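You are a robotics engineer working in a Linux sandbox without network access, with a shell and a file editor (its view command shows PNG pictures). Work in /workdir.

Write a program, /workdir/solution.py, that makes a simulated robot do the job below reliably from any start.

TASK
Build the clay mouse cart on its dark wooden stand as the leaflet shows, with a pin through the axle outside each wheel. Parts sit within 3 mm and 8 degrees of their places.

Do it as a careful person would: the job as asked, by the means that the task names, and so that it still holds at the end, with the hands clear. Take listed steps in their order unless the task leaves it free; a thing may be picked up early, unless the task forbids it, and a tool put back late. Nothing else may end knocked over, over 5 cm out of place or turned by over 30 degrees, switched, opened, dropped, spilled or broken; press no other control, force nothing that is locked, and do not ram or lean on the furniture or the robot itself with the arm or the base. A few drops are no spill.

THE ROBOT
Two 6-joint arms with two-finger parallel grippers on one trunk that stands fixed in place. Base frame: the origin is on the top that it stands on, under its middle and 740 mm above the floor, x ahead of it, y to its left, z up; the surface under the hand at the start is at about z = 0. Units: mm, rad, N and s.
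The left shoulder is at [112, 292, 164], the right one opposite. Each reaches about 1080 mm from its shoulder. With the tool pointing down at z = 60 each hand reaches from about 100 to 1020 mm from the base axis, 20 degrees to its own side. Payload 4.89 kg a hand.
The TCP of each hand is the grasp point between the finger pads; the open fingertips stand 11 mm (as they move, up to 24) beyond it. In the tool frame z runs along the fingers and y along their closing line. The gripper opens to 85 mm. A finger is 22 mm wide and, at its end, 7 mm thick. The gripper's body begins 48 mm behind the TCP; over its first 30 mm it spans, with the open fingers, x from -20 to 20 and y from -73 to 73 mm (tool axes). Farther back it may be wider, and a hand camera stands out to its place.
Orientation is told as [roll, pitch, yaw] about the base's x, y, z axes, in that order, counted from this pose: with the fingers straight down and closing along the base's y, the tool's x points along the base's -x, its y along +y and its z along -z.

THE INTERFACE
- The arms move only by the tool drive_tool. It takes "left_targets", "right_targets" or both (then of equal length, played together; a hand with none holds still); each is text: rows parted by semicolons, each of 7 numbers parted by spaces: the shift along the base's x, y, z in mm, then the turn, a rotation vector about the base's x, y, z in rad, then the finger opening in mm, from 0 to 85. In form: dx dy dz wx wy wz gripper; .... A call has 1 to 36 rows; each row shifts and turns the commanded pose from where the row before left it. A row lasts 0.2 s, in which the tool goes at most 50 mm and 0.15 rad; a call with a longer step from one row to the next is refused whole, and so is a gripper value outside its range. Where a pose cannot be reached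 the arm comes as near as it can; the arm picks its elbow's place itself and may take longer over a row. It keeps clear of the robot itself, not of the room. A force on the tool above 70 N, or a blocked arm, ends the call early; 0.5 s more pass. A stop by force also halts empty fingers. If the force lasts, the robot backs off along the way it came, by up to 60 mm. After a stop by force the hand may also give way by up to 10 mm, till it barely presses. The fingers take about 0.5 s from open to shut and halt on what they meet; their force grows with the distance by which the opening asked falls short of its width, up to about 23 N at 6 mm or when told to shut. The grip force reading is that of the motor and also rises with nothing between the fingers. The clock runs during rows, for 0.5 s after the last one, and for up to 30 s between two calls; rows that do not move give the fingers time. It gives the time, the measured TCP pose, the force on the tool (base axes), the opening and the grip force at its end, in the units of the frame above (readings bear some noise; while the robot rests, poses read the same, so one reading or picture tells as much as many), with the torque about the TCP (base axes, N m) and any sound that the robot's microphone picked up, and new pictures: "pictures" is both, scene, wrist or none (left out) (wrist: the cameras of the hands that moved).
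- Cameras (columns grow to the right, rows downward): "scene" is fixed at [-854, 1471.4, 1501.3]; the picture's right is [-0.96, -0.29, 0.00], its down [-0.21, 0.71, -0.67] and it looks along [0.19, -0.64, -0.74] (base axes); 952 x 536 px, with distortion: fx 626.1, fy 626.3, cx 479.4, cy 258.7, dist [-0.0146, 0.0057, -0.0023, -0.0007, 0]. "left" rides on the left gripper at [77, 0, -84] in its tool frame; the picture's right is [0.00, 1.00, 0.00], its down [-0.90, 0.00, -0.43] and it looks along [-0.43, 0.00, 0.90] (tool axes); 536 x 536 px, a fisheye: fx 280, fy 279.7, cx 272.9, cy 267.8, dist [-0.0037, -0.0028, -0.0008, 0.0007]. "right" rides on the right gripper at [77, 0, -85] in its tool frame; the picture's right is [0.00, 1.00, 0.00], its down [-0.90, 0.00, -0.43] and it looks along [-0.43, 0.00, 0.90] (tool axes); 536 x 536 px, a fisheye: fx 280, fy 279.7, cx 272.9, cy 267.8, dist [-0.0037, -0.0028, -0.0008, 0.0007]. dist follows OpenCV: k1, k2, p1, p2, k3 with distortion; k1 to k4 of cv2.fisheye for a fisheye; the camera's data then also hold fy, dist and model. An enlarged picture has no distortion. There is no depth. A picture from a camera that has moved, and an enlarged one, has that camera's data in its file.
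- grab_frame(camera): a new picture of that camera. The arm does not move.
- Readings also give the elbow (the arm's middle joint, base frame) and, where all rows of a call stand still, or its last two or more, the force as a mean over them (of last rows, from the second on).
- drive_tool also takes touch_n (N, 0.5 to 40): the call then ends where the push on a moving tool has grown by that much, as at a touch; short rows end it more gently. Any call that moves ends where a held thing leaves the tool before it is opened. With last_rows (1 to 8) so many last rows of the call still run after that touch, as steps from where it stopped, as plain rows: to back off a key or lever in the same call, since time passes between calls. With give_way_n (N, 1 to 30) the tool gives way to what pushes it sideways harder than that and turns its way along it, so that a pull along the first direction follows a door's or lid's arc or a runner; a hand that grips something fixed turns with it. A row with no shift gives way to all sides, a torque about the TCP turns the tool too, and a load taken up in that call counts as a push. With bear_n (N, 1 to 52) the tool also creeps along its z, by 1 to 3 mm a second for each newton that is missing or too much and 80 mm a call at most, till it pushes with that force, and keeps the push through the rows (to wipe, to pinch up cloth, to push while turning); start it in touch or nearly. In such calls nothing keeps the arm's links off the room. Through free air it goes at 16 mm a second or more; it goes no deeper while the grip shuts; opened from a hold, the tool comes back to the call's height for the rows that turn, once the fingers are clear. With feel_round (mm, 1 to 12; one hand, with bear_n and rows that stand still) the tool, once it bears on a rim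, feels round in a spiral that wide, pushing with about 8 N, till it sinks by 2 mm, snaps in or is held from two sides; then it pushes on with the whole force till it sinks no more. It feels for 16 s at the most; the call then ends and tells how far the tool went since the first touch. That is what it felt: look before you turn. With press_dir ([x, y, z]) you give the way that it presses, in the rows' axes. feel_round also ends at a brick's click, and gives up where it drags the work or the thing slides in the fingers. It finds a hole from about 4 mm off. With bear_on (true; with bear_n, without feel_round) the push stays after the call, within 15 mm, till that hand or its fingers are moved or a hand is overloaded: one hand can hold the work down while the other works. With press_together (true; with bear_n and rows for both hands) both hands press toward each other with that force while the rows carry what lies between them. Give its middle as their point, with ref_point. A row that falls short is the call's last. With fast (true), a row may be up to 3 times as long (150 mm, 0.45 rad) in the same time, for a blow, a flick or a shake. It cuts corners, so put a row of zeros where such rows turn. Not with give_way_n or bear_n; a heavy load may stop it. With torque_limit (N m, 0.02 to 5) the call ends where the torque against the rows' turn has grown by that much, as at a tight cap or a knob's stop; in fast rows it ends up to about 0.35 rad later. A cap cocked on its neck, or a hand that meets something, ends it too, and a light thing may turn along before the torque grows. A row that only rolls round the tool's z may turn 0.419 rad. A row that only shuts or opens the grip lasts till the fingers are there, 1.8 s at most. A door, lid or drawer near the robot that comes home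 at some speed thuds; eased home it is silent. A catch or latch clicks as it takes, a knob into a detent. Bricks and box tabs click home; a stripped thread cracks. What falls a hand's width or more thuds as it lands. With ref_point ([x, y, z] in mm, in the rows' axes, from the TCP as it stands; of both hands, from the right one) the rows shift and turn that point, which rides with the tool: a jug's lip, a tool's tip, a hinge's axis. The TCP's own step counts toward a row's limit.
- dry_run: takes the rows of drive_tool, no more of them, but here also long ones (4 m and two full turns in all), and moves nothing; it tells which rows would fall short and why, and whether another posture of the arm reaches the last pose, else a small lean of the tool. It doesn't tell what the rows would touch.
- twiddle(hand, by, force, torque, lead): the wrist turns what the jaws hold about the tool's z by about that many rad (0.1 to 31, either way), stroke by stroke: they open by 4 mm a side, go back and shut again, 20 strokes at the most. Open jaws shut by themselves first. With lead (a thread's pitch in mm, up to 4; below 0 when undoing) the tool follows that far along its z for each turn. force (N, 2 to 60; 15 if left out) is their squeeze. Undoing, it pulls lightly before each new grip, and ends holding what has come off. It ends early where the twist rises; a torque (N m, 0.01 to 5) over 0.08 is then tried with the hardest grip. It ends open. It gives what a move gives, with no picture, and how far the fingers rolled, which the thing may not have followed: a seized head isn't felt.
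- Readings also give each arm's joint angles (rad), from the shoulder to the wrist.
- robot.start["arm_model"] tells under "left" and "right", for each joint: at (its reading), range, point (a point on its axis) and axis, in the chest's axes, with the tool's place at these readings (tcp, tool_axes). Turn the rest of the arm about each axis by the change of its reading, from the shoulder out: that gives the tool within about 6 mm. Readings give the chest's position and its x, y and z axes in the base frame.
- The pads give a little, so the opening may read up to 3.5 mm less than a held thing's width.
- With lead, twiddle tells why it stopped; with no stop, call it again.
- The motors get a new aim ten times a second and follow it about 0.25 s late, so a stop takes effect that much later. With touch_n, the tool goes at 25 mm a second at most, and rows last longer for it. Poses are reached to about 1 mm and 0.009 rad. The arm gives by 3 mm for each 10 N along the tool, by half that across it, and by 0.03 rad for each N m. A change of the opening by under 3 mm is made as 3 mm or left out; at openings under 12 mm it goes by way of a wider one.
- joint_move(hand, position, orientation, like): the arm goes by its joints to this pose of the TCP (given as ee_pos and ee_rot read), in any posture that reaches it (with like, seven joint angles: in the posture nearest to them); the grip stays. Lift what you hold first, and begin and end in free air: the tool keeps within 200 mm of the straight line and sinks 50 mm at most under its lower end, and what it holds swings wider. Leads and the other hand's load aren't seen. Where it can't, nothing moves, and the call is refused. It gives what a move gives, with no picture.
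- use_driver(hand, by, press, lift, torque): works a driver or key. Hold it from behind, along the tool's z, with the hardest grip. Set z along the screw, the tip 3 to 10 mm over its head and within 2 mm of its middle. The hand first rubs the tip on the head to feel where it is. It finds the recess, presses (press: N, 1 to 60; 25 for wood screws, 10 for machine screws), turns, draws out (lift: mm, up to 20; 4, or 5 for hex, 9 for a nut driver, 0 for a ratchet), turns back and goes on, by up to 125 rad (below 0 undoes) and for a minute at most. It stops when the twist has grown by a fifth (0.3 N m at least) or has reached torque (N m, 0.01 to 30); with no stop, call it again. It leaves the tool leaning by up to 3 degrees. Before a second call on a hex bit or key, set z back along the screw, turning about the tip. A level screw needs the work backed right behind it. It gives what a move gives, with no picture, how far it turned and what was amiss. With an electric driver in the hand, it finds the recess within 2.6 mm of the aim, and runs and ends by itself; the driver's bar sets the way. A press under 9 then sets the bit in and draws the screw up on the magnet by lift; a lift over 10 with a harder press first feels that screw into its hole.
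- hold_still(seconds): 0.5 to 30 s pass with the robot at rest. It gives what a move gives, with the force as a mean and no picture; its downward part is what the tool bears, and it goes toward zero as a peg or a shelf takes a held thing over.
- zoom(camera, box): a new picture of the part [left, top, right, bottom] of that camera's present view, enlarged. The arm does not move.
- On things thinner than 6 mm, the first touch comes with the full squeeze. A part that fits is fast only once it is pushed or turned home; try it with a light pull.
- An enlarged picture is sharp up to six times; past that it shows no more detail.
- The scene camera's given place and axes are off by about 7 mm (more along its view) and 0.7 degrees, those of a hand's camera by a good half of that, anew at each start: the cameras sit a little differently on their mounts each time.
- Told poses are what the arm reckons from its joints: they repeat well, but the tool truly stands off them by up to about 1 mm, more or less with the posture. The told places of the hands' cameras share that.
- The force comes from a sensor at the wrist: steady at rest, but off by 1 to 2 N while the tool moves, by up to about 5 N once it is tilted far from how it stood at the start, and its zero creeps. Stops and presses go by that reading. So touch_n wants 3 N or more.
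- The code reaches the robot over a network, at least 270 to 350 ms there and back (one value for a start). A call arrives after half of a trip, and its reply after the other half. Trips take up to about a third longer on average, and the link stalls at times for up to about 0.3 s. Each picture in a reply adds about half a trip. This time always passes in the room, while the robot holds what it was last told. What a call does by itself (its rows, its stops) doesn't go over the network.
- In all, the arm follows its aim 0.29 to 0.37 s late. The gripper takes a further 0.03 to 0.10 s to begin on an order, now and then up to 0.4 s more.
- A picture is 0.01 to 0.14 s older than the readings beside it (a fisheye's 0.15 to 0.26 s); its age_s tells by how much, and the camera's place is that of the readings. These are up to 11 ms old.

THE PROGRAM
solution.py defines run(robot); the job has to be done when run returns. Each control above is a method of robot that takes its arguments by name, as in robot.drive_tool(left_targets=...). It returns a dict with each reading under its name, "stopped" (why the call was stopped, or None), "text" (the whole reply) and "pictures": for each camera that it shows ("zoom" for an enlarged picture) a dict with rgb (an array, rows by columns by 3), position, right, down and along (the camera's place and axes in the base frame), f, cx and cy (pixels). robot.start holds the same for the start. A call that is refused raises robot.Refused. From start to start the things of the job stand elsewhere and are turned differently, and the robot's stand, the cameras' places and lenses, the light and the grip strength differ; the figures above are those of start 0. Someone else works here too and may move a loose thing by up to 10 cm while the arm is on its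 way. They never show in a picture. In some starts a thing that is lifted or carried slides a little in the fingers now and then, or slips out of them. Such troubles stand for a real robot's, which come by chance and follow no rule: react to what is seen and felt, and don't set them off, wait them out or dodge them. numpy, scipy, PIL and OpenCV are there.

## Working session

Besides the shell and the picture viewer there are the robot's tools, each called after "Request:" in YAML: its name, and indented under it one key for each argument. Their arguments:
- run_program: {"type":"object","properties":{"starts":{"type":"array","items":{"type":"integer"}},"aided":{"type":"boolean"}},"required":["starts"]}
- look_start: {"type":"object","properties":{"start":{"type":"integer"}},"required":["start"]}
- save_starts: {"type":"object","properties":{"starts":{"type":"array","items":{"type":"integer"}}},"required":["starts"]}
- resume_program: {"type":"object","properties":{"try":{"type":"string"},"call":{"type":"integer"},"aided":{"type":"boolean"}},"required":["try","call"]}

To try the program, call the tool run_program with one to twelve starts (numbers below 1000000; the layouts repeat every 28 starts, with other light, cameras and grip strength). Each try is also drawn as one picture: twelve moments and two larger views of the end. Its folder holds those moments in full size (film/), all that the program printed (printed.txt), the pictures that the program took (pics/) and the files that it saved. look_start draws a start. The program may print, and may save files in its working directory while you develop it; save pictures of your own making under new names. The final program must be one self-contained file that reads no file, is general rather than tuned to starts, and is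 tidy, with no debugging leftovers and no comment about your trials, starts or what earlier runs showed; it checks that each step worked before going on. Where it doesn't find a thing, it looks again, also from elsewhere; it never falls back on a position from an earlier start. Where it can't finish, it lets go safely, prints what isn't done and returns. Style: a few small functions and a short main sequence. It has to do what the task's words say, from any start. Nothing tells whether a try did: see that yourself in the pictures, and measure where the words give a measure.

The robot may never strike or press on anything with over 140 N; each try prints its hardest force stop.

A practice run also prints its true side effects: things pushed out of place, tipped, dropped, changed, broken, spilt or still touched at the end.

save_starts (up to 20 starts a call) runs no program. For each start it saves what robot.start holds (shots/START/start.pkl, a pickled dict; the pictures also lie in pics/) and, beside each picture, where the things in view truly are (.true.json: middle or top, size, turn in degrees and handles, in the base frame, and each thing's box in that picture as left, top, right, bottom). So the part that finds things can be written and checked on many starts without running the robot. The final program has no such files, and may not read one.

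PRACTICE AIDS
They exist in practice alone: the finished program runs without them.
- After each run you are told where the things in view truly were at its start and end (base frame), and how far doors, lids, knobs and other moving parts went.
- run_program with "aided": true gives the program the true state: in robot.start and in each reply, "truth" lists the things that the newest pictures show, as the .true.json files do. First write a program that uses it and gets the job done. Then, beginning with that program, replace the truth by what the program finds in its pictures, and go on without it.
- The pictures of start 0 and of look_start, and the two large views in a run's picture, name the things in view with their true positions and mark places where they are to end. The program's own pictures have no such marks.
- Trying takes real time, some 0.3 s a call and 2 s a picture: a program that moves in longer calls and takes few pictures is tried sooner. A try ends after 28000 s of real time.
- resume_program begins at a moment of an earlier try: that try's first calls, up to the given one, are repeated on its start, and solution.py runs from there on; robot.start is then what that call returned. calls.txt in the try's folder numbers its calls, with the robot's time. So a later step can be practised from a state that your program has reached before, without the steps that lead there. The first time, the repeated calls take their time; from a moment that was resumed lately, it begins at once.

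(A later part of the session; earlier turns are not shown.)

```bash
cd /workdir; cat src/s5.py src/s6.py dev/dbg.py
```

```text
# ---------------------------------------------------------------------------- planning

HOVER, RUN_UP, STAND_OFF = 5, 8, 45
LIFT = 40 * UP


@dataclass
class Reach:
    """A way for a hand to hold a part at a pose, and the opening with which it comes or goes."""
    cost: float
    hand: Hand
    grip: Grip
    pose: np.ndarray
    opening: float


def base_pose(bench, slot):
    """Where the slot's base is, or will be."""
    if slot.base is STAND or occupant(bench, SLOTS[0]):
        return bench.known(slot.base)[0].pose
    return goal(bench, SLOTS[0])


def goal(bench, slot):
    return base_pose(bench, slot) @ slot.pose


def way_out(bench, slot):
    """The shift that takes a part well clear of its slot."""
    way = base_pose(bench, slot)[:3, :3] @ slot.way_out
    return way + (HOVER + RUN_UP) * unit(way)


def misfit(kind, T, place):
    """By how many mm and degrees a part at T is off its place."""
    axes = [0, 2] if len(kind.twins) == 1 else [2]
    turn = min(max(angle(T[:3, axis], (place @ twin)[:3, axis]) for axis in axes) for twin in kind.twins)
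    return norm(carry(T, kind.middle) - carry(place, kind.middle)), turn


def occupant(bench, slot, within=(4, 10)):
    place = goal(bench, slot)
    return next((t for t in bench.known(slot.kind) if np.less(misfit(t.kind, t.pose, place), within).all()), None)


def open_slots(bench):
    return [slot for slot in SLOTS if not occupant(bench, slot)]


def loose_things(bench):
    mounted = [occupant(bench, slot) for slot in SLOTS]
    return [thing for thing in bench.things if thing not in mounted and thing.kind is not STAND]


def strain(bench, hand, T):
    """How awkward a tool pose is, obstacles aside."""
    tilt = angle(T[:3, 2], -UP)
    q = hand.joints(T) if tilt < 100 else None
    if q is None:
        return np.inf
    margin = np.minimum(q - JOINT_RANGES[:, 0], JOINT_RANGES[:, 1] - q).min()
    repeats = sum(norm(twist_between(T, U) * [1, 1, 1, 40, 40, 40]) < 15 for U in bench.tried if norm(T - U) < 15)
    return (tilt / 45) ** 2 + 0.1 / margin + 0.7 * (hand is not bench.nearer_hand(T[:3, 3])) + 3 * repeats


def reaches(bench, kind, place, way, but=(), holds=None):
    """The best Reach, if any, for each hand and grip on a part at that place, which leaves it by that way."""
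    around = bench.around(*but)
    if carry(place, kind.points)[:, 2].min() > BOARD_TOP / 2:
        around.append(([Piece(None, box([0, -600, 0], [700, 800, BOARD_TOP]))], pose()))
    others, everything = Solids(around), Solids(around + [(kind.pieces, place)])
    hover = way - RUN_UP * unit(way)
    sight = Solids(around + [(kind.pieces, shifted(place, hover))])
    mouth = place[:3, 3] + hover - (HOVER - 1) * unit(way) + lathe([(2, 0), (6, 0)], 8)

    def reach(cost, hand, grip, T):
        tool, gap = T @ grip.pose, 10
        for shift in (0 * way, way / 3, way * 2 / 3, way, way + LIFT):
            gap = min(gap, bench.clearance(hand, shifted(tool, shift), others, grip.width))
            if gap < 1:
                return None
        room, opening = max((min(bench.clearance(hand, tool @ pose([0, 0, -back]), everything, opening)
                                 for back in np.linspace(0, STAND_OFF, 5)), opening)
                            for opening in np.clip(grip.width + np.array([6, 12, 20]), 16, 85))
        hidden = way is not LIFT and (sight.entry((shifted(tool, hover) @ CAMERA)[:3, 3], mouth).min(axis=1) < 1).mean()
        return Reach(cost + 3 / gap + 3 / room + 3 * hidden, hand, grip, T, opening) if room > 1 else None

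    found = {}
    for hand, grip in holds or product(bench.hands, kind.grips):
        poses = [place @ twin for twin in kind.twins]
        best = None
        for cost, T in sorted(((strain(bench, hand, T @ grip.pose), T) for T in poses), key=lambda pair: pair[0]):
            if cost + 0.7 < (best.cost if best else np.inf):
                best = min(filter(None, (best, reach(cost, hand, grip, T))), key=lambda r: r.cost, default=None)
        if best:
            found[hand, grip] = best
    return found


def cheapest(takes, puts):
    """The cost of the best hold that suits both ends of a move, and that hold."""
    return min(((takes[hold].cost + puts[hold].cost + hold[1].cost, hold) for hold in takes if hold in puts),
               key=lambda pair: pair[0], default=(np.inf, None))


def way_off(bench, thing):
    """The way a thing has to leave: off the slot that it is on, else up."""
    slots = [slot for slot in SLOTS if slot.kind is thing.kind and occupant(bench, slot, (20, 25)) is thing]
    return way_out(bench, slots[0]) if slots else LIFT


def ways_to_take(bench, thing, but=()):
    way = way_off(bench, thing)
    others = Solids([(ROOM, pose())] + [t.solid for t in loose_things(bench) if t not in (thing, *but)])
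    gaps = [others.distance(thing.points + way * part).min() for part in np.linspace(0, 1, 9)]
    return {} if min(gaps) < min(gaps[0], 0) - 1.5 else reaches(bench, thing.kind, thing.pose, way, (thing, *but))


def ways_to_mount(bench, slot, but=(), holds=None):
    return reaches(bench, slot.kind, goal(bench, slot), way_out(bench, slot), but, holds)


def free_spots(bench, near, but):
    """A few points of bare table with room around them, the nearest first."""
    solids, spots = Solids(bench.around(*but)[1:]), []
    inner = TABLE[(abs(TABLE[:, :2] - [410, 140]) < [200, 530]).all(axis=1)]
    for spot in sorted(inner[solids.distance(inner + 30 * UP) > 90], key=lambda spot: norm(spot - near)):
        if all(norm(spot - other) > 90 for other in spots) and (bench.bare[norm(TABLE - spot, axis=1) < 70] > 0).all():
            spots.append(spot)
    return spots[:5]


def plan_aside(bench, kind, takes, near, but=()):
    """The hold and the Reach for laying a part on the table so that it is easy to mount from there."""
    slot = next((slot for slot in open_slots(bench) if slot.kind is kind), None)
    mounts = ways_to_mount(bench, slot, but) if slot else {}
    best = np.inf, None, None
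    for spot in free_spots(bench, near, but):
        for (x, y), z in product(kind.rests, range(0, 360, 45)):
            T = pose(spot, x, y, z) @ pose(-kind.middle)
            T = shifted(T, (0.5 - carry(T, kind.points)[:, 2].min()) * UP)
            puts = reaches(bench, kind, T, LIFT, but, list(takes))
            cost, hold = cheapest(takes, puts)
            if cost + 4 < best[0]:
                again = cheapest(reaches(bench, kind, T, LIFT, but, list(mounts)), mounts)[0]
                cost += min(again, 30 + angle(T[:3, 2], UP) / 10)
                best = min(best, (cost, hold, puts[hold]), key=lambda plan: plan[0])
        if best[0] < 20:
            break
    return best[1:]


def plan_take(bench, slot, thing):
    """What to pick up, and how: the thing itself to mount or to turn it, or else one that is in its way."""
    takes, mounts = ways_to_take(bench, thing), ways_to_mount(bench, slot, [thing])
    cost, hold = cheapest(takes, mounts)
    note('plan', slot.name, euler(thing.pose), len(takes), len(mounts), round(cost, 1)) #DBG
    if cost < 14:
        return thing, takes[hold]
    near = [t for t in loose_things(bench) if t is not thing and Solids([t.solid]).distance(thing.points).min() < 90]
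    blockers = [t for t in near if cheapest(ways_to_take(bench, thing, [t]), mounts)[0] < min(cost, 14)]
    for other in blockers + [thing] + ([] if takes else near):
        ways = ways_to_take(bench, other)
        aside = plan_aside(bench, other.kind, ways, other.middle, [other])[0] if ways else None
        note('  aside', other.kind.name, len(ways), aside is not None) #DBG
        if aside:
            return other, ways[aside]
    if hold:
        return thing, takes[hold]
    raise Setback(f"there is no way to take the {thing.kind.name}")


# ---------------------------------------------------------------------------- handling

TRIES_PER_SLOT, TRIES_PER_HOLD = 10, 3


def fetch(bench, slot):
    """The nearest loose part for the slot, freshly seen."""
    for _ in range(len(bench.regions) + 2):
        parts = [thing for thing in loose_things(bench) if thing.kind is slot.kind]
        if not parts:
            bench.search()
            continue
        part = min(parts, key=lambda thing: norm(thing.middle - goal(bench, slot)[:3, 3]))
        bench.scan(bench.nearer_hand(part.middle), part.middle, 190 + 0.6 * part.kind.size)
        if part in loose_things(bench):
            return part
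    raise Setback(f"no {slot.kind.name} is in sight")


def confirm(bench, hand, thing):
    """Makes sure that the thing is still where it was seen."""
    view, before = hand.photo(thing.middle, 20 + 1.1 * thing.kind.size), thing.middle
    if bench.track(thing, [view], leeway=(1.5, 1.5, 0.6, 1.5, 1.5, 2)) < FAINT or norm(thing.middle - before) > 4:
        raise Setback(f"the {thing.kind.name} has moved")


def has_lost_load(hand):
    return hand.load is not None and not -4 < hand.width() - hand.load.width < 8


def gauge_load(bench, hand, view):
    """Measures how the part lies between the fingers, where it may have slid."""
    load = hand.load
    if has_lost_load(hand):
        raise Setback(f"the {load.kind.name} has slipped out")
    pads = view.tool @ pose([0, 0, fingertip(load.width) - 7])
    (firm, firm_share), (slid, slid_share) = (
        fit(load.kind, view.tool @ load.grasped, [view], bench.around()[1:], leeway, pads)
        for leeway in ((1.5, 0.4, 0.4, 1, 1.5, 1), (3, 0.6, 12, 1.5, 15, 1.5)))
    for T, share in ((firm, firm_share), (slid, slid_share)): note('  load', euler(inv(pads) @ T @ inv(load.grasped) @ inv(view.tool) @ pads), round(share, 2), hand.width()) #DBG
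    if max(firm_share, slid_share) < FAINT:
        raise Setback(f"the {load.kind.name} does not show in the hand")
    load.pose = inv(view.tool) @ firm
    if slid_share > max(firm_share + 0.1, LIKELY) or misfit(load.kind, firm, view.tool @ load.grasped)[0] > 2:
        load.pose = load.grasped = inv(view.tool) @ slid


def pick(bench, thing, take):
    hand, grip, way = take.hand, take.grip, way_off(bench, thing)
    tool = inv(thing.pose) @ take.pose @ grip.pose
    note('pick', thing.kind.name, hand.name, euler(take.pose @ grip.pose @ DOWN), grip.width, take.opening, hand.reading['time']) #DBG
    bench.tried.append(take.pose @ grip.pose)
    hand.set_opening(take.opening)
    bench.travel(hand, thing.pose @ tool @ pose([0, 0, -STAND_OFF]))
    confirm(bench, hand, thing)
    if not hand.slide(thing.pose @ tool, step=5, touch_n=5):
        raise Setback(f"the fingers met something at the {thing.kind.name}")
    confirm(bench, hand, thing)
    hand.set_opening(0)
    note('  width', hand.width(), hand.force()) #DBG
    if not -4 < hand.width() - grip.width < 3:
        hand.set_opening(take.opening)
        raise Setback(f"the fingers did not close on the {thing.kind.name}")
    off = twist_between(pose(), inv(hand.pose) @ thing.pose @ tool)
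    grasped = twisted(off * [1, 0, 1, 0, 1, 0]) @ inv(tool)
    hand.load = Load(thing.kind, grasped, grasped, grip.width, thing.pose)
    bench.things.remove(thing)
    if not hand.slide(shifted(hand.pose, way), step=5):
        raise Setback(f"the {thing.kind.name} did not come along")
    gauge_load(bench, hand, hand.photo(carry(hand.pose, hand.load.middle), 20 + 1.1 * thing.kind.size))
    return hand


def release(bench, hand, opening):
    """Lets go, draws back, and notes where the part has been left."""
    bench.things.append(Thing(hand.load.kind, hand.pose @ hand.load.pose))
    hand.set_opening(opening)
    hand.load = None
    hand.slide(hand.pose @ pose([0, 0, -STAND_OFF]), step=10)


class Fitting:
    """Puts a held part on its slot, guided by pictures that show both."""

    def __init__(self, bench, hand, slot, place):
        self.bench, self.hand, self.slot = bench, hand, slot
        self.base = bench.known(slot.base)[0]
        self.seen, self.seat = self.base.pose, inv(self.base.pose) @ place
        self.out, self.depth = unit(way_out(bench, slot)), norm(slot.way_out)

    def tool_at(self, distance):
        return shifted(self.base.pose @ self.seat, distance * self.out) @ inv(self.hand.load.pose)

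    def miss(self, offset=0):
        """How far the part has still to go in, and how far it is off sideways."""
        shift = (self.hand.pose @ self.hand.load.pose - self.base.pose @ self.seat)[:3, 3] - offset
        return shift @ self.out, norm(np.cross(shift, self.out))

    def gauge(self):
        hand, slot, base = self.hand, self.slot, self.base
        mouth = carry(base.pose, slot.pose[:3, 3] + slot.way_out)
        view = hand.photo(mouth, 40 + 0.9 * slot.kind.size + norm((hand.pose @ hand.load.pose)[:3, 3] - mouth))
        gauge_load(self.bench, hand, view)
        base.pose = self.seen
        if self.bench.track(base, [view], leeway=(1.5, 1.5, 0.4, 0.4, 0.4, 1)) < LIKELY:
            raise Setback(f"the {base.kind.name} has moved")
        note('  miss', np.array(self.miss()), self.hand.force(), self.hand.reading['stopped'] and 'STOP') #DBG

    def line_up(self, offset):
        """Brings the part before the slot, always from the same side, so that the joints' play doesn't count."""
        for _ in range(5):
            hover = shifted(self.tool_at(self.depth + HOVER), offset)
            start = shifted(hover, RUN_UP * self.out)
            if not self.hand.drive(straight(self.hand.pose, start, 5) + straight(start, hover, 3), touch_n=8):
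                raise Setback(f"the {self.slot.kind.name} met something")
            self.gauge()
            if self.miss(offset)[1] < 0.5:
                return

    def push_home(self):
        """Enters by a few mm first, then goes all the way; tells whether the part is home."""
        for distance in (self.depth - 4, 0.4, 0):
            way = (distance - self.miss()[0]) * self.out
            free = self.hand.slide(shifted(self.hand.pose, way), step=1.5, touch_n=5)
            self.gauge()
            left, aside = self.miss()
            if left < 1.4 or aside > 2 or not free:
                break
        return left < 2.5 and aside < 2

    def draw_out(self):
        if not has_lost_load(self.hand):
            self.hand.slide(shifted(self.hand.pose, (self.depth + HOVER - self.miss()[0]) * self.out), step=3)

    def put_on(self):
        self.bench.travel(self.hand, shifted(self.tool_at(self.depth + HOVER + RUN_UP), LIFT))
        self.gauge()
        for nudge in (0, 0, 1.2, -1.2):
            try:
                self.line_up(nudge * self.hand.pose[:3, 0])
                if self.push_home():
                    return
            except Setback:
                self.draw_out()
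                raise
            self.draw_out()
        raise Setback(f"the {self.slot.name} would not go on")


def present_hold(hand):
    return hand, Grip(inv(hand.load.pose), hand.load.width, 0)


def lay_aside(bench, hand):
    """Lays the held part on a free spot of the table, or else back where it was."""
    load, hold = hand.load, present_hold(hand)
    put = plan_aside(bench, load.kind, {hold: Reach(0, *hold, None, 0)}, hand.pose[:3, 3])[1]
    place, opening = (put.pose, put.opening) if put else (load.origin, load.width + 10)
    tool = place @ inv(load.pose)
    note('aside', put is not None, dump(bench), euler(place), euler(tool @ DOWN), hand.reading['time']) #DBG
    bench.travel(hand, shifted(tool, LIFT))
    gauge_load(bench, hand, hand.photo(carry(hand.pose, load.middle), 20 + 1.1 * load.kind.size))
    hand.slide(place @ inv(load.pose), step=2, touch_n=5)
    release(bench, hand, opening)
    bench.scan(hand, carry(place, load.kind.middle), 260)


def inspect(bench, hand):
    bench.scan(hand, goal(bench, SLOTS[0])[:3, 3] + 15 * UP, 250)


def advance(bench, slot):
    """Moves one part: into the slot if that can be done, else aside."""
    hand = next((hand for hand in bench.hands if hand.load), None)
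    if hand:
        inspect(bench, bench.other(hand))
    else:
        hand = pick(bench, *plan_take(bench, slot, fetch(bench, slot)))
    hand.load.tries += 1
    hold = present_hold(hand)
    put = ways_to_mount(bench, slot, holds=[hold]).get(hold) if hand.load.kind is slot.kind else None
    if put and hand.load.tries <= TRIES_PER_HOLD:
        note('mount', slot.name, euler(put.pose @ put.grip.pose @ DOWN), put.opening, round(put.cost, 1), hand.reading['time']) #DBG
        bench.tried.append(put.pose @ put.grip.pose)
        Fitting(bench, hand, slot, put.pose).put_on()
        release(bench, hand, put.opening)
        inspect(bench, hand)
    else:
        lay_aside(bench, hand)


def recover(bench):
    """Takes empty hands up from the table, and notes where a part has been lost."""
    for hand in bench.hands:
        if has_lost_load(hand):
            bench.search_next(hand.load.origin[:3, 3])
            bench.search_next(hand.pose[:3, 3])
            hand.load = None
        if hand.load is None and hand.pose[2, 3] < 150:
            hand.slide(hand.pose @ pose([0, 0, -STAND_OFF]), step=10)


def assemble(bench):
    """Fills the slots in the leaflet's order, till all are filled or one has had its tries."""
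    tries = dict.fromkeys(SLOTS, 0)
    while open_slots(bench) and tries[open_slots(bench)[0]] < TRIES_PER_SLOT:
        slot = open_slots(bench)[0]
        tries[slot] += 1
        try:
            advance(bench, slot)
        except Setback as setback:
            note('SETBACK', setback, [dump(bench)] + [(str(h.reading['stopped'])[:60], h.reading['time']) for h in bench.hands if 'stopped' in h.reading]) #DBG
            recover(bench)


def run(robot):
    bench = Bench(robot)
    bench.get_bearings()
    assemble(bench)
    for hand in bench.hands:
        if hand.load:
            lay_aside(bench, hand)
        bench.park(hand)
    for slot in open_slots(bench):
        print(f"Not done: the {slot.name} is not in its place.")
    dump(bench) #DBG
    note('END', [slot.name for slot in open_slots(bench)]) #DBG


import pickle, warnings
warnings.simplefilter('ignore')
_log = open('log.txt', 'w')
def note(*a):
    with np.printoptions(precision=2, suppress=True, linewidth=200):
        print(*a, flush=True, file=_log)
def euler(T): return np.r_[T[:3,3],Rotation.from_matrix(T[:3,:3]).as_euler('xyz',degrees=True)].round(1)
def _strip(r): return dict(r, pictures={k: {a: b for a, b in v.items() if a != 'rgb'} for k, v in (r.get('pictures') or {}).items()})
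class _Rec:
    def __init__(s, robot):
        s.robot, s.start, s.Refused, s.f = robot, robot.start, robot.Refused, open('calls.pkl', 'wb')
        pickle.dump(('start', {}, _strip(robot.start)), s.f)
    def __getattr__(s, name):
        def call(**k):
            r = getattr(s.robot, name)(**k)
            pickle.dump((name, k, _strip(r)), s.f); s.f.flush()
            if r.get('stopped') and 'as much as was asked' not in r['stopped']: note('STOPPED', r['stopped'][:150], r['time'])
            return r
        return call
_run = run
def run(robot): _run(_Rec(robot))
_dumps = []
def dump(bench):
    nm = lambda t: (t.kind.name, t.pose)
    d = dict(things=[nm(t) for t in bench.things], leaflet=(bench.leaflet[0][0].points, bench.leaflet[1]), racks=[(r[0][0].points, r[1]) for r in bench.racks], bare=bench.bare, bumps=bench.tried,
             hands=[dict(pose=h.pose, opening=h.opening, reading=_strip(h.reading), camera_error=h.camera_error, white=h.white, mounts=h.mounts,
                         load=h.load and (h.load.kind.name, h.load.pose, h.load.grasped, h.load.width, h.load.origin)) for h in bench.hands])
    _dumps.append(d); pickle.dump(_dumps, open('dumps.pkl', 'wb')); return len(_dumps) - 1
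def undump(path, i=-1):
    d = pickle.load(open(path, 'rb'))[i]; K = {k.name: k for k in KINDS}
    class R: start = d['hands'][0]['reading']
    b = Bench(R); b.things = [Thing(K[n], T) for n, T in d['things']]; b.bare, b.tried = d['bare'], d['bumps']
    b.leaflet = [Piece(None, d['leaflet'][0])], d['leaflet'][1]; b.racks = [([Piece(None, p)], T) for p, T in d['racks']]
    for h, e in zip(b.hands, d['hands']):
        vars(h).update(e); h.load = e['load'] and Load(K[e['load'][0]], *e['load'][1:])
    return b
```

```bash
cd /workdir; cat src/s2.py; cat dev/calls.py dev/sum.sh dev/o3.py dev/t3.py
```

```text
# ---------------------------------------------------------------------------- seeing

# Hue and strength of a colour in the plane of log(R/G) and log(G/B), then how far each may vary.
COLOURS = {"red": (0, 1.05, 12, 0.35), "clay": (30, 0.72, 9, 0.25), "orange": (43, 0.95, 9, 0.3),
           "yellow": (79, 1.15, 9, 0.4), "green": (150, 0.72, 20, 0.45),
           "brown": (25, 0.38, 16, 0.4), "wood": (67, 0.31, 14, 0.45)}
DARKS = {"hole": 4.1, "finger": 4.9}     # the log of the brightness that they stay under
FAINT, LIKELY, SURE = 0.42, 0.62, 0.75     # shares of an outline that lie on edges


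def tint(rgb):
    return -np.diff(np.log(rgb + 8), axis=-1)


class View:
    """An enlarged picture, with the hand that took it."""

    def __init__(self, picture, hand):
        self.hand, self.f, self.centre = hand, picture["f"], np.array([picture["cx"], picture["cy"]])
        self.rgb = cv2.GaussianBlur(np.float32(picture["rgb"]), (0, 0), 0.9)
        axes = Rotation.from_matrix(np.c_[picture["right"], picture["down"], picture["along"]])
        self.told = twisted(np.r_[picture["position"], axes.as_rotvec()])
        self.tool = self.gripper = None
        slopes = (np.indices(self.rgb.shape[:2]).T - self.centre) / self.f
        self.weights = np.float32(1 + (slopes ** 2).sum(axis=2)) ** -2

    @property
    def pose(self):
        return self.told @ self.hand.camera_error

    @property
    def eye(self):
        return self.pose[:3, 3]

    def pixels(self, points):
        local = carry(inv(self.pose), points)
        return self.centre + self.f * local[..., :2] / np.maximum(local[..., 2:], 1)

    def ray(self, pixel):
        return unit(self.pose[:3, :3] @ np.r_[(pixel - self.centre) / self.f, 1])

    def scale(self, point):
        """Pixels per mm at that point."""
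        return self.f / max(carry(inv(self.pose), point)[2], 20)

    def shows(self, pixels):
        return ((pixels > 6) & (pixels < len(self.rgb) - 6)).all(axis=-1)

    def likeness(self, rgb, colour):
        if colour in DARKS:
            return np.clip((DARKS[colour] - np.log(rgb + 8).mean(axis=-1)) / 0.4, 0, 1)
        a, b = np.moveaxis(tint(rgb) - self.hand.white, -1, 0)
        hue, strength, hue_spread, spread = COLOURS[colour]
        off_hue = (np.degrees(np.arctan2(b, a)) - hue) / hue_spread
        return np.exp(-(off_hue ** 2 + (np.log(np.hypot(a, b) / strength + 1e-3) / spread) ** 2) / 2)

    def pale(self, pixels):
        """Whether these pixels look like the bare table."""
        rgb = self.rgb[tuple(np.clip(np.int32(pixels), 0, len(self.rgb) - 1).T[::-1])]
        return (norm(tint(rgb) - self.hand.white, axis=1) < 0.16) & (rgb.min(axis=1) > 65)

    def blobs(self, colour):
        mask = cv2.morphologyEx(np.uint8(self.likeness(self.rgb, colour) > 0.15), cv2.MORPH_OPEN, np.ones((3, 3)))
        count, labels, stats, _ = cv2.connectedComponentsWithStats(
            cv2.morphologyEx(mask, cv2.MORPH_CLOSE, np.ones((9, 9))))
        return [np.uint8(labels == i) for i in range(1, count) if stats[i, cv2.CC_STAT_AREA] > 60]

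    def centroid(self, mask):
        """The pixel of the mean ray through the mask."""
        moments = cv2.moments(mask * self.weights)
        return np.array([moments["m10"], moments["m01"]]) / max(moments["m00"], 1)


def white_of(view):
    """The tint of the pale table top."""
    pixels = view.rgb[::4, ::4].reshape(-1, 3)
    pixels = pixels[(pixels.max(axis=1) < 245) & (pixels.min(axis=1) > np.median(pixels.min(axis=1)))]
    return np.median(tint(pixels), axis=0)


def meeting_point(views, pixels):
    """Where the rays through these pixels come closest, and by how much they miss it."""
    rays = [view.ray(pixel) for view, pixel in zip(views, pixels)]
    across = [np.eye(3) - np.outer(ray, ray) for ray in rays]
    point = np.linalg.solve(sum(across) + 1e-9 * np.eye(3), sum(a @ v.eye for a, v in zip(across, views)))
    return point, max(norm(a @ (point - v.eye)) for a, v in zip(across, views))


def outline(pieces, T, view, blockers):
    """Visible points on the pieces' silhouettes, their outward normals in the picture, their colours."""
    points, normals, owners = [], [], []
    for index, piece in enumerate(pieces):
        corners = carry(T, piece.points)
        pixels = view.pixels(corners)
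        ring = cv2.convexHull(np.float32(pixels), returnPoints=False).ravel()
        ring = np.r_[ring, ring[0]]
        sides = np.diff(pixels[ring], axis=0)
        lengths = norm(sides, axis=1) + 1e-9
        run = np.r_[0, np.cumsum(lengths)]
        at = np.arange(1, run[-1], max(np.clip(1.5 * view.scale(corners[0]), 3, 8), run[-1] / 600))
        side = np.searchsorted(run, at) - 1
        points.append(np.column_stack([np.interp(at, run, corners[ring, axis]) for axis in range(3)]))
        normals.append(sides[side, ::-1] * [1, -1] / lengths[side, None])
        owners.append(np.full(len(at), index))
    points, normals, owners = np.vstack(points), np.vstack(normals), np.concatenate(owners)
    keep = view.shows(view.pixels(points))
    points, normals, owners = points[keep], normals[keep], owners[keep]
    colours = np.array([piece.colour for piece in pieces])
    entry = Solids([(pieces, T)]).entry(view.eye, points)
    entry[np.arange(len(points)), owners] = np.inf
    keep = ~((entry < 1) | (np.isfinite(entry) & (colours[owners, None] == colours))).any(axis=1)
    keep &= blockers.entry(view.eye, points).min(axis=1) > 1
    return points[keep], normals[keep], colours[owners[keep]]


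def edges(view, pixels, normals, colours, reach):
    """How far out along each normal the colour ends, and how sure that is (0 to 1)."""
    steps = np.arange(-reach - 5, reach + 6)
    at = np.float32(pixels[:, None] + normals[:, None] * steps[:, None])
    strips = cv2.remap(view.rgb, at[..., 0], at[..., 1], cv2.INTER_LINEAR, borderMode=cv2.BORDER_REPLICATE)
    like = np.zeros(strips.shape[:2])
    for colour in set(colours):
        like[colours == colour] = np.sqrt(view.likeness(strips[colours == colour], colour))
    root = np.sqrt(strips + 4)
    slope = norm(root[:, 5:-3] - root[:, 3:-5], axis=2)
    before, here, after = slope[:, :-2], slope[:, 1:-1], slope[:, 2:]
    inside = (like[:, 1:-9] + like[:, 2:-8] + like[:, 3:-7]) / 3
    outside = (like[:, 9:-1] + like[:, 8:-2]) / 2
    merit = here / (here + 1) * inside * (1 - 0.7 * outside) * (here >= before) * (here >= after)
    steps = steps[5:-5]
    best = np.arange(len(pixels)), np.argmax(merit * np.exp(-(steps / reach) ** 2), axis=1)
    between = (before - after)[best] / (2 * (before - 2 * here + after)[best] - 1e-6)
    return steps[best[1]] + np.clip(between, -0.5, 0.5), np.minimum(merit[best] / 0.15, 1)


def edge_equations(pieces, T, view, blockers, frame, reach):
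    """For each outline point: its miss in pixels, how that changes with a twist of the pieces
    (about frame) and of the camera, its weight, and whether it lies on an edge."""
    points, normals, colours = outline(pieces, T, view, blockers)
    if len(points) == 0:
        return np.zeros(0), np.zeros((0, 12)), np.zeros(0), np.zeros(0)
    scale = view.scale(points.mean(axis=0))
    span = int(np.clip(reach * scale, 3, 60))
    miss, sure = edges(view, view.pixels(points), normals, colours, span)
    seen, local = carry(inv(view.pose), points), carry(inv(frame), points)
    push = np.c_[normals, -(normals * seen[:, :2]).sum(axis=1) / seen[:, 2]] * view.f / seen[:, 2:]
    pull = push @ view.pose[:3, :3].T @ frame[:3, :3]
    weight = sure / (1 + (3 * miss / span) ** 2) ** 2 / (2 + (0.45 * scale) ** 2)
    return miss, np.c_[pull, np.cross(local, pull), -push, -np.cross(seen, push)], weight, sure * (abs(miss) < 1 + 0.3 * scale)


def fit(kind, start, views, others, leeway=(8, 8, 8, 12, 12, 12), frame=None, calibrate=False):
    """The pose near start that puts the outline on the pictures' edges, and the share that lies on them.

    leeway tells how far start may be off, along and about the axes of frame. With calibrate, the
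    error in the camera's told place is solved for as well, and the open fingertips are fitted too.
    """
    frame = pose(carry(start, kind.middle)) if frame is None else frame
    prior = (np.r_[leeway, [6, 6, 10, 0.6, 0.6, 0.6]] * np.tile(np.repeat([1, np.pi / 180], 3), 2)) ** -2
    blockers = [Solids([view.gripper, *others]) for view in views]
    solved, T, reach = np.zeros(12), start, min(3 + max(leeway[:3]) * kind.size / 200, 16)
    shown = 0
    for _ in range(30):
        H, gradient, hits = np.diag(prior), -prior * solved, []
        for view, blocker in zip(views, blockers):
            miss, J, weight, hit = edge_equations(kind.pieces, T, view, blocker, frame, reach)
            terms = [(miss, J * np.repeat([1, calibrate], 6), weight)]
            if calibrate:
                links = Solids([(view.gripper[0][2:], view.tool)])
                miss, J, weight, _ = edge_equations(FINGERTIPS, view.tool, view, links, frame, reach)
                terms.append((miss, J * np.repeat([0, 1], 6), weight))
            for miss, J, weight in terms:
                H, gradient = H + J.T * weight @ J, gradient + J.T @ (weight * miss)
            hits += list(hit)
        if not hits:
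            return start, 0
        shown = shown or len(hits)
        step = np.linalg.solve(H, gradient)
        solved += step
        T = frame @ twisted(step[:6]) @ inv(frame) @ T
        views[0].hand.camera_error = views[0].hand.camera_error @ twisted(step[6:])
        if norm(step[:3]) + norm(step[3:6]) * kind.size / 2 + norm(step[6:9]) < 0.08 * reach:
            if reach < 0.8:
                break
            reach *= 0.6
    return T, sum(hits) / max(len(hits), shown)


def silhouette(kind, T, view):
    """The pixels that the thing would cover with its main colour."""
    mask = np.zeros(view.rgb.shape[:2], np.uint8)
    for piece in kind.pieces:
        if piece.colour == kind.colour:
            cv2.fillConvexPoly(mask, cv2.convexHull(np.int32(view.pixels(carry(T, piece.points)) + 0.5)), 1)
    return mask


def overlap(a, b):
    return cv2.countNonZero(a & b) / max(cv2.countNonZero(a | b), 1)


def sightings(kind, views):
    """The points where two views agree on a blob of the kind's colour and size, with those views and blobs."""
    seen = [[(view, mask, view.centroid(mask)) for mask in view.blobs(kind.colour)] for view in views]
    found = []
    for first, second in combinations(seen, 2):
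        for both, masks, pixels in (zip(*pair) for pair in product(first, second)):
            point, miss = meeting_point(both, pixels)
            areas = [mask.sum() / view.scale(point) ** 2 / kind.area for view, mask in zip(both, masks)]
            if miss < 4 + 0.12 * kind.size and -0.2 * kind.size < point[2] < 200 and 0.3 < min(areas) < max(areas) < 3:
                found.append((miss, point, both, masks))
    return [sighting[1:] for sighting in sorted(found, key=lambda sighting: sighting[0])]


def guesses(kind, point, views, masks):
    """The poses near the point whose silhouettes best match these blobs."""
    found = []
    for (x, y), z in product(kind.rests + kind.leans, range(0, 360, 15)):
        T = pose(point, x, y, z) @ pose(-kind.middle)
        T = shifted(T, point - meeting_point(views, [v.centroid(silhouette(kind, T, v)) for v in views])[0])
        match = np.mean([overlap(silhouette(kind, T, v), mask) for v, mask in zip(views, masks)])
        if match > 0.35 and all(abs(match - other) > 1e-3 for other, _ in found):
            found.append((match, T))
    return [T for _, T in sorted(found, key=lambda guess: -guess[0])[:6]]


def showing(views, thing):
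    return [view for view in views if view.shows(view.pixels(thing.points)).mean() > 0.7]


def apart(thing, other):
    return norm(thing.middle - other.middle) > 0.3 * thing.kind.size


def recognise(kind, views, known, others):
    """Things of this kind in the views, apart from the known ones; the surest first."""
    found = []
    for point, both, masks in sightings(kind, views):
        taken = known + [thing for share, thing in found if share > SURE]
        if all(norm(thing.middle - point) > 0.3 * kind.size for thing in taken):
            for start in guesses(kind, point, both, masks):
                T, share = fit(kind, start, views, others)
                found.append((share, Thing(kind, T)))
    things = []
    for share, thing in sorted(found, key=lambda pair: -pair[0]):
        if all(apart(thing, other) for other in known + things):
            note('seen', kind.name, thing.middle.round(1), round(angle(thing.pose[:3, 2], UP)), round(share, 2)) #DBG
            if share > LIKELY and thing.points[:, 2].min() > -5 and len(showing(views, thing)) > 1:
                things.append(thing)
    return things


def leaflet_print(views):
    """Points of the leaflet's print that both views show."""
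    sift = cv2.SIFT_create(contrastThreshold=0.02)
    found = [sift.detectAndCompute(cv2.cvtColor(np.uint8(v.rgb), cv2.COLOR_RGB2GRAY), None) for v in views]
    points = []
    for best, next_best in cv2.BFMatcher().knnMatch(found[0][1], found[1][1], k=2):
        pixels = np.array([found[0][0][best.queryIdx].pt, found[1][0][best.trainIdx].pt])
        point, miss = meeting_point(views, pixels)
        if best.distance < 0.85 * next_best.distance and miss < 1.5 and 15 < point[2] < 280:
            points.append(point)
    return np.reshape(points, (-1, 3))


def leaflet_tent(views):
    """The leaflet, folded like a tent, as a solid whose front holds most of its print; or None."""
    points, length, depth, ridge, height = leaflet_print(views), 420, 195, 153, 265
    feet = [(carry(pose(z=-turn), points) @ [1, 0, -ridge / height], turn) for turn in np.arange(-30, 30, 0.5)]
    on_front, x, turn = max(((abs(foot - x) < 3, x, turn) for foot, turn in feet for x in foot),
                            key=lambda plane: plane[0].sum(), default=(np.zeros(0), 0, 0))
    if on_front.sum() < 60:
        return None
    along = carry(pose(z=-turn), points[on_front])[:, 1]
    half = max(length - np.ptp(along) / 2, length / 2) + 3
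    corners = [(dx, y, z) for y in (-half, half) for dx, z in ((0, 0), (ridge, height), (depth, 0))]
    return [Piece(None, np.array(corners))], pose(z=turn) @ pose([x, (along.min() + along.max()) / 2, 0])
import pickle,sys,numpy as np
from scipy.spatial.transform import Rotation
np.set_printoptions(precision=2,suppress=True,linewidth=200)
def recs(run):
    f=open(f'/workdir/runs/{run}/calls.pkl','rb'); R=[]
    while 1:
        try: R.append(pickle.load(f))
        except EOFError: return R
if __name__=='__main__':
    R=recs(sys.argv[1]); a,b=map(float,sys.argv[2:4]); prev=R[0][2]
    for i,(n,k,r) in enumerate(R):
        if n!='drive_tool': continue
        h='left' if 'left_targets' in k else 'right'; rows=np.array([x.split() for x in k[h+'_targets'].split(';')],float)
        if a<=r['time']<=b:
            want=np.array(prev[h+'_ee_pos'])+rows[:,:3].sum(0)
            print(i,r['time'],h[0],len(rows),'t' if 'touch_n' in k else '',np.array(r[h+'_ee_pos']),np.degrees(r[h+'_ee_rot']).round(),'err',np.array(r[h+'_ee_pos'])-want,'F',np.array(r[h+'_wrist_force']),'w',r[h+'_width'],(r['stopped'] or '')[:17], np.array(r[h+'_joint angles']) if '-j' in sys.argv else '')
            if '-t' in sys.argv: print('    ',[l[:300] for l in r['text'].split('\n') if not l.startswith(('left_','right_','chest','time'))])
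        prev=r
#!/bin/bash
for d in /workdir/runs/$1_start*; do echo "== $(basename $d) $(tail -1 $d/calls.txt | cut -d' ' -f2)s: $(grep -E '^(mount|aside|SETBACK|STOPPED|END)' $d/log.txt | sed -E 's/^mount (rear|front) (left|right) (.).*/\3/; s/^mount (....).*/\1/; s/^aside (.).*/ASIDE\1/; s/^SETBACK (.*) \[.*/[\1]/' | tr '\n' ' ' | cut -c1-${2:-700})"; done
from core import *
import core
np.set_printoptions(precision=2,suppress=True,linewidth=200)
core.note=lambda *a:print('   ',*a)
def why(b,h,T,solids,opening):
    q=h.joints(T)
    if q is None: return 'unreachable'
    arm,g=h.chain(q)[1],gripper_balls(opening); g0=g.copy(); g[:,:3]=carry(T,g[:,:3]); balls=np.vstack([g,arm[5:]])
    d=solids.distance(balls[:,:3])-balls[:,3]-np.where(norm(balls[:,:3]-T[:3,3],axis=1)>100,6,0); i=d.argmin()
    return f'{d[i]:.1f} ball {g0[i] if i<len(g) else ("arm",i-len(g)+5)} at {balls[i]} self {ball_gap(g,arm[:22]):.0f} other {ball_gap(balls,b.other(h).parked)-10:.0f} q {q}'
if __name__=='__main__':
    b=undump('../runs/010_start14/dumps.pkl'); th,take=plan_take(b,SLOTS[-1],b.known(PARASOL)[0]); h=take.hand
    G=take.pose@take.grip.pose@pose([0,0,-45]); s=Solids(b.around()); print(h.name,euler(G@DOWN),why(b,h,G,s,30))
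    for T in h.swing(h.pose,shifted(G,80*UP)): print(euler(T@DOWN),why(b,h,T,s,30)[:90])
    b=undump('../runs/010_start6/dumps.pkl'); h=b.left; slot=open_slots(b)[0]; print(slot.name); s=Solids(b.around())
    P=goal(b,slot); 
    for tw in WHEEL.twins:
        T=P@tw@inv(h.load.pose)
        if angle(T[:3,2],-UP)<20: print(euler(T@DOWN),why(b,h,T,s,14)); print('     ',why(b,h,T,s,20))
from data import *
import core,time
from fake import Fake
core.note=lambda *a:print('   ',*a) if a[0]!='seen' and '-v' in sys.argv else None
for s in [int(a) for a in sys.argv[1:] if a!='-v'] or STARTS:
    G,th=load(s); b=Bench(Fake(s)); t0=time.time()
    b.leaflet=leaflet_tent([g for g in G if g[2]==0][0][3]); b.things=th
    b.views=[v for g in G if g[2] for v in g[3]]
    for k in KINDS:
        for g in G:
            if g[2]==420 and len(b.known(k))<k.count: b.things+=recognise(k,g[3],b.known(k),b.around()[1:])[:1]
    b.racks=list(filter(None,map(rack_under,b.things))); out=[]
    for it in range(16):
        if not open_slots(b): break
        slot=open_slots(b)[0]; parts=[t for t in loose_things(b) if t.kind is slot.kind]
        if not parts: out.append('no '+slot.name); break
        part=min(parts,key=lambda t:norm(t.middle-goal(b,slot)[:3,3]))
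        try: thing,take=plan_take(b,slot,part)
        except Setback as e: out.append(str(e)); break
        hold=take.hand,take.grip; b.things.remove(thing)
        put=ways_to_mount(b,slot,holds=[hold]).get(hold) if thing.kind is slot.kind else None
        tag=''
        if not put: put=plan_aside(b,thing.kind,{hold:take},thing.middle)[1]; tag='ASIDE%s'%put.pose[:2,3].round()
        tl=lambda r:angle((r.pose@r.grip.pose)[:3,2],-UP)
        out.append(f"{thing.kind.name[:3]}{take.hand.name[0].upper()}{thing.kind.grips.index(take.grip)} {take.cost:.0f}+{put.cost:.0f}"+(f" t{tl(take):.0f}/{tl(put):.0f}" if max(tl(take),tl(put))>8 else '')+tag)
        b.things.append(Thing(thing.kind,put.pose))
    print(s,'%.0fs'%(time.time()-t0),' | '.join(out),flush=True)
```

```bash
cd /workdir; export OMP_NUM_THREADS=1 OPENBLAS_NUM_THREADS=1; python dev/calls.py 011_start7 85 112 -j -t | cut -c1-420; grep -n -B6 -m1 'did not get' runs/011_start7/log.txt | cut -c1-200
```

```text
35 86.2 l 10  [307.8 319.6 264.4] [ 6. -2.  0.] err [-0.07  0.18 -0.08] F [ 0.5 -1.1  0.5] w 85.1  [-0.04 -0.65  0.    2.22  1.61  1.67 -0.03]
     ["left joints allow a turn about the tool's z of: [2.967, -2.967]"]
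37 89.3 l 8  [517.5 320.3 241.5] [ 6. 19.  2.] err [-0.13 -0.33  0.11] F [-0.3  0.1 -0.2] w 85.1  [-0.02  0.13  0.    1.66  1.46  1.68  0.01]
     ["left joints allow a turn about the tool's z of: [2.967, -2.967]"]
39 92.4 l 8  [413.8 500.8 253.5] [-12.   8.  -2.] err [ 0.19 -0.04  0.3 ] F [-0.1  0.1 -0.7] w 85.1  [-0.65 -0.23  0.    1.97  1.5   1.5  -0.68]
     ["left joints allow a turn about the tool's z of: [2.269, -3.665]"]
41 107.9 l 18  [192.6 540.4 285.8] [-11.   2.  89.] err [-0.17  0.79 -0.38] F [-0.4 -0.5  0.3] w 85.1  [-1.99 -1.06  0.    2.2   1.02  1.42 -0.44]
     ["left joints allow a turn about the tool's z of: [2.618, -3.491]"]
42 110.6 l 3 t [192.7 538.4 242.5] [-11.   2.  89.] err [-0.11 -0.88 16.22] F [-0.3 -0.4  0.1] w 85.1  [-2.   -1.12  0.    2.32  1.08  1.42 -0.45]
     ["left hand out of reach, approached as far as the arm can: row 2 (row 2: the arm would meet the robot's body; short by 16.0 mm and 0.0 rad)", "left joints allow a turn about the tool's z of: [0.698, 0.0]"]
43 112.0 l 3  [192.7 538.4 242.6] [-10.   2.  89.] err [-0.11 -0.88 16.32] F [-0.3 -0.4  0.1] w 85.1  [-2.   -1.12  0.    2.32  1.08  1.42 -0.45]
     ["left hand out of reach, approached as far as the arm can: row 2 (row 2: the arm would meet the robot's body; short by 16.0 mm and 0.0 rad)", "left joints allow a turn about the tool's z of: [0.698, 0.0]"]
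59-  track wheel [ 358.7  314.5   39.1 -123.3   89.5  -33.6] by [-0.42 -0.81 -0.17] 0.99
60-  track pin [446.8 309.4  12.4   0.1   0.5  61. ] by [-1.1   0.75 -0.16] 0.99
61-seen body [279.1 525.4  45.6] 0 0.92
62-seen wheel [253.8 314.6  39.2] 91 0.9
63-seen pin [447.3 364.6  40.1] 0 0.83
64-seen pin [442.4 372.6  57.8] 117 0.24
65:SETBACK the left hand did not get through [0, ('None', 30.0), ('None', 110.6)]
```

```bash
cd /workdir; export OMP_NUM_THREADS=1 OPENBLAS_NUM_THREADS=1; python dev/calls.py 011_start26 120 146 -j -t | cut -c1-420; grep -n -B6 -m1 'met some' runs/011_start26/log.txt | cut -c1-200
```

```text
47 120.4 l 1  [208.4 582.2 221.3] [-12.   9.  43.] err [0. 0. 0.] F [-0.1 -0.2  0. ] w 76.5  [-1.54 -0.65  0.    2.28  1.36  1.53 -0.78]
     ["left joints allow a turn about the tool's z of: [2.269, -3.84]"]
48 124.7 l 17  [240.9 432.9 147.7] [  0.  30. -65.] err [ 0.37  0.85 -0.5 ] F [ 0.3  1.2 -0.1] w 76.5  [-0.16 -0.65  0.    2.56  1.76  2.08 -1.26]
     ["left joints allow a turn about the tool's z of: [1.745, -4.189]"]
49 128.4 l 4 t [239.8 432.3  84.3] [  0.  30. -65.] err [-0.54 -0.04  0.07] F [0.4 1.8 0.1] w 76.5  [-0.16 -0.51  0.    2.7   2.03  2.08 -1.26]
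     ["left joints allow a turn about the tool's z of: [1.745, -4.189]"]
51 131.6 l 10 t [234.2 447.1  57. ] [ -0.  30. -65.] err [ 2.9  -5.78 11.4 ] F [0.7 1.5 0. ] w 76.5  [-0.23 -0.45  0.    2.77  2.21  2.09 -1.34]
     ["left hand out of reach, approached as far as the arm can: row 8 (row 8: the arm would meet the robot's body; short by 5.0 mm and 0.0 rad)", "left joints allow a turn about the tool's z of: [1.571, -4.363]"]
52 133.7 l 6  [243.5 426.5  96. ] [ -0.  30. -65.] err [-0.46 -0.01  0.2 ] F [ 0.4  1.3 -0.7] w 76.5  [-0.13 -0.51  0.    2.65  1.97  2.07 -1.23]
     ["left joints allow a turn about the tool's z of: [1.745, -4.189]"]
53 137.2 l 12  [256.  368.  225.7] [11.  4.  1.] err [ 0.24 -0.37 -0.46] F [ 0.5  0.7 -0.1] w 76.5  [-0.17 -0.78  0.    2.35  1.53  1.78 -0.15]
     ["left joints allow a turn about the tool's z of: [2.793, -3.142]"]
54 138.5 l 1  [256.  368.1 225.6] [11.  4.  1.] err [ 0.   0.1 -0.1] F [ 0.   0.8 -0.4] w 85.1  [-0.17 -0.78  0.    2.35  1.53  1.78 -0.15]
     ["left joints allow a turn about the tool's z of: [2.793, -3.142]"]
56 141.3 l 7  [386.5 479.5 208.4] [-3. 20. -1.] err [ 0.6   0.42 -0.3 ] F [-0.1  0.   0.1] w 85.1  [-0.5  -0.18  0.    2.04  1.53  1.7  -0.47]
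     ["left joints allow a turn about the tool's z of: [2.443, -3.491]"]
58 144.6 l 9  [207.6 582.3 221. ] [-12.   9.  43.] err [-0.07 -0.44  0.56] F [ 0.9 -0.6  0. ] w 85.1  [-1.54 -0.65  0.    2.28  1.36  1.54 -0.77]
     ["left joints allow a turn about the tool's z of: [2.269, -3.84]"]
69-seen wheel [235.6 319.   40.3] 91 0.34
70-seen wheel [235.6 318.9  40.3] 94 0.32
71-seen wheel [235.6 318.9  40.3] 93 0.28
72-plan body [220.7 474.5  29.   -0.    0.1 -65.1] 6 44 10.4
73-pick body left [230.8 452.8  45.3  -0.   30.1 -65.1] 56 76 115.7
74-  track body [220.3 474.2  29.1  -0.    0.2 -65.1] by [-0.4  -0.36  0.12] 0.92
75:SETBACK the fingers met something at the body [0, ('None', 29.1), ('None', 131.6)]
```

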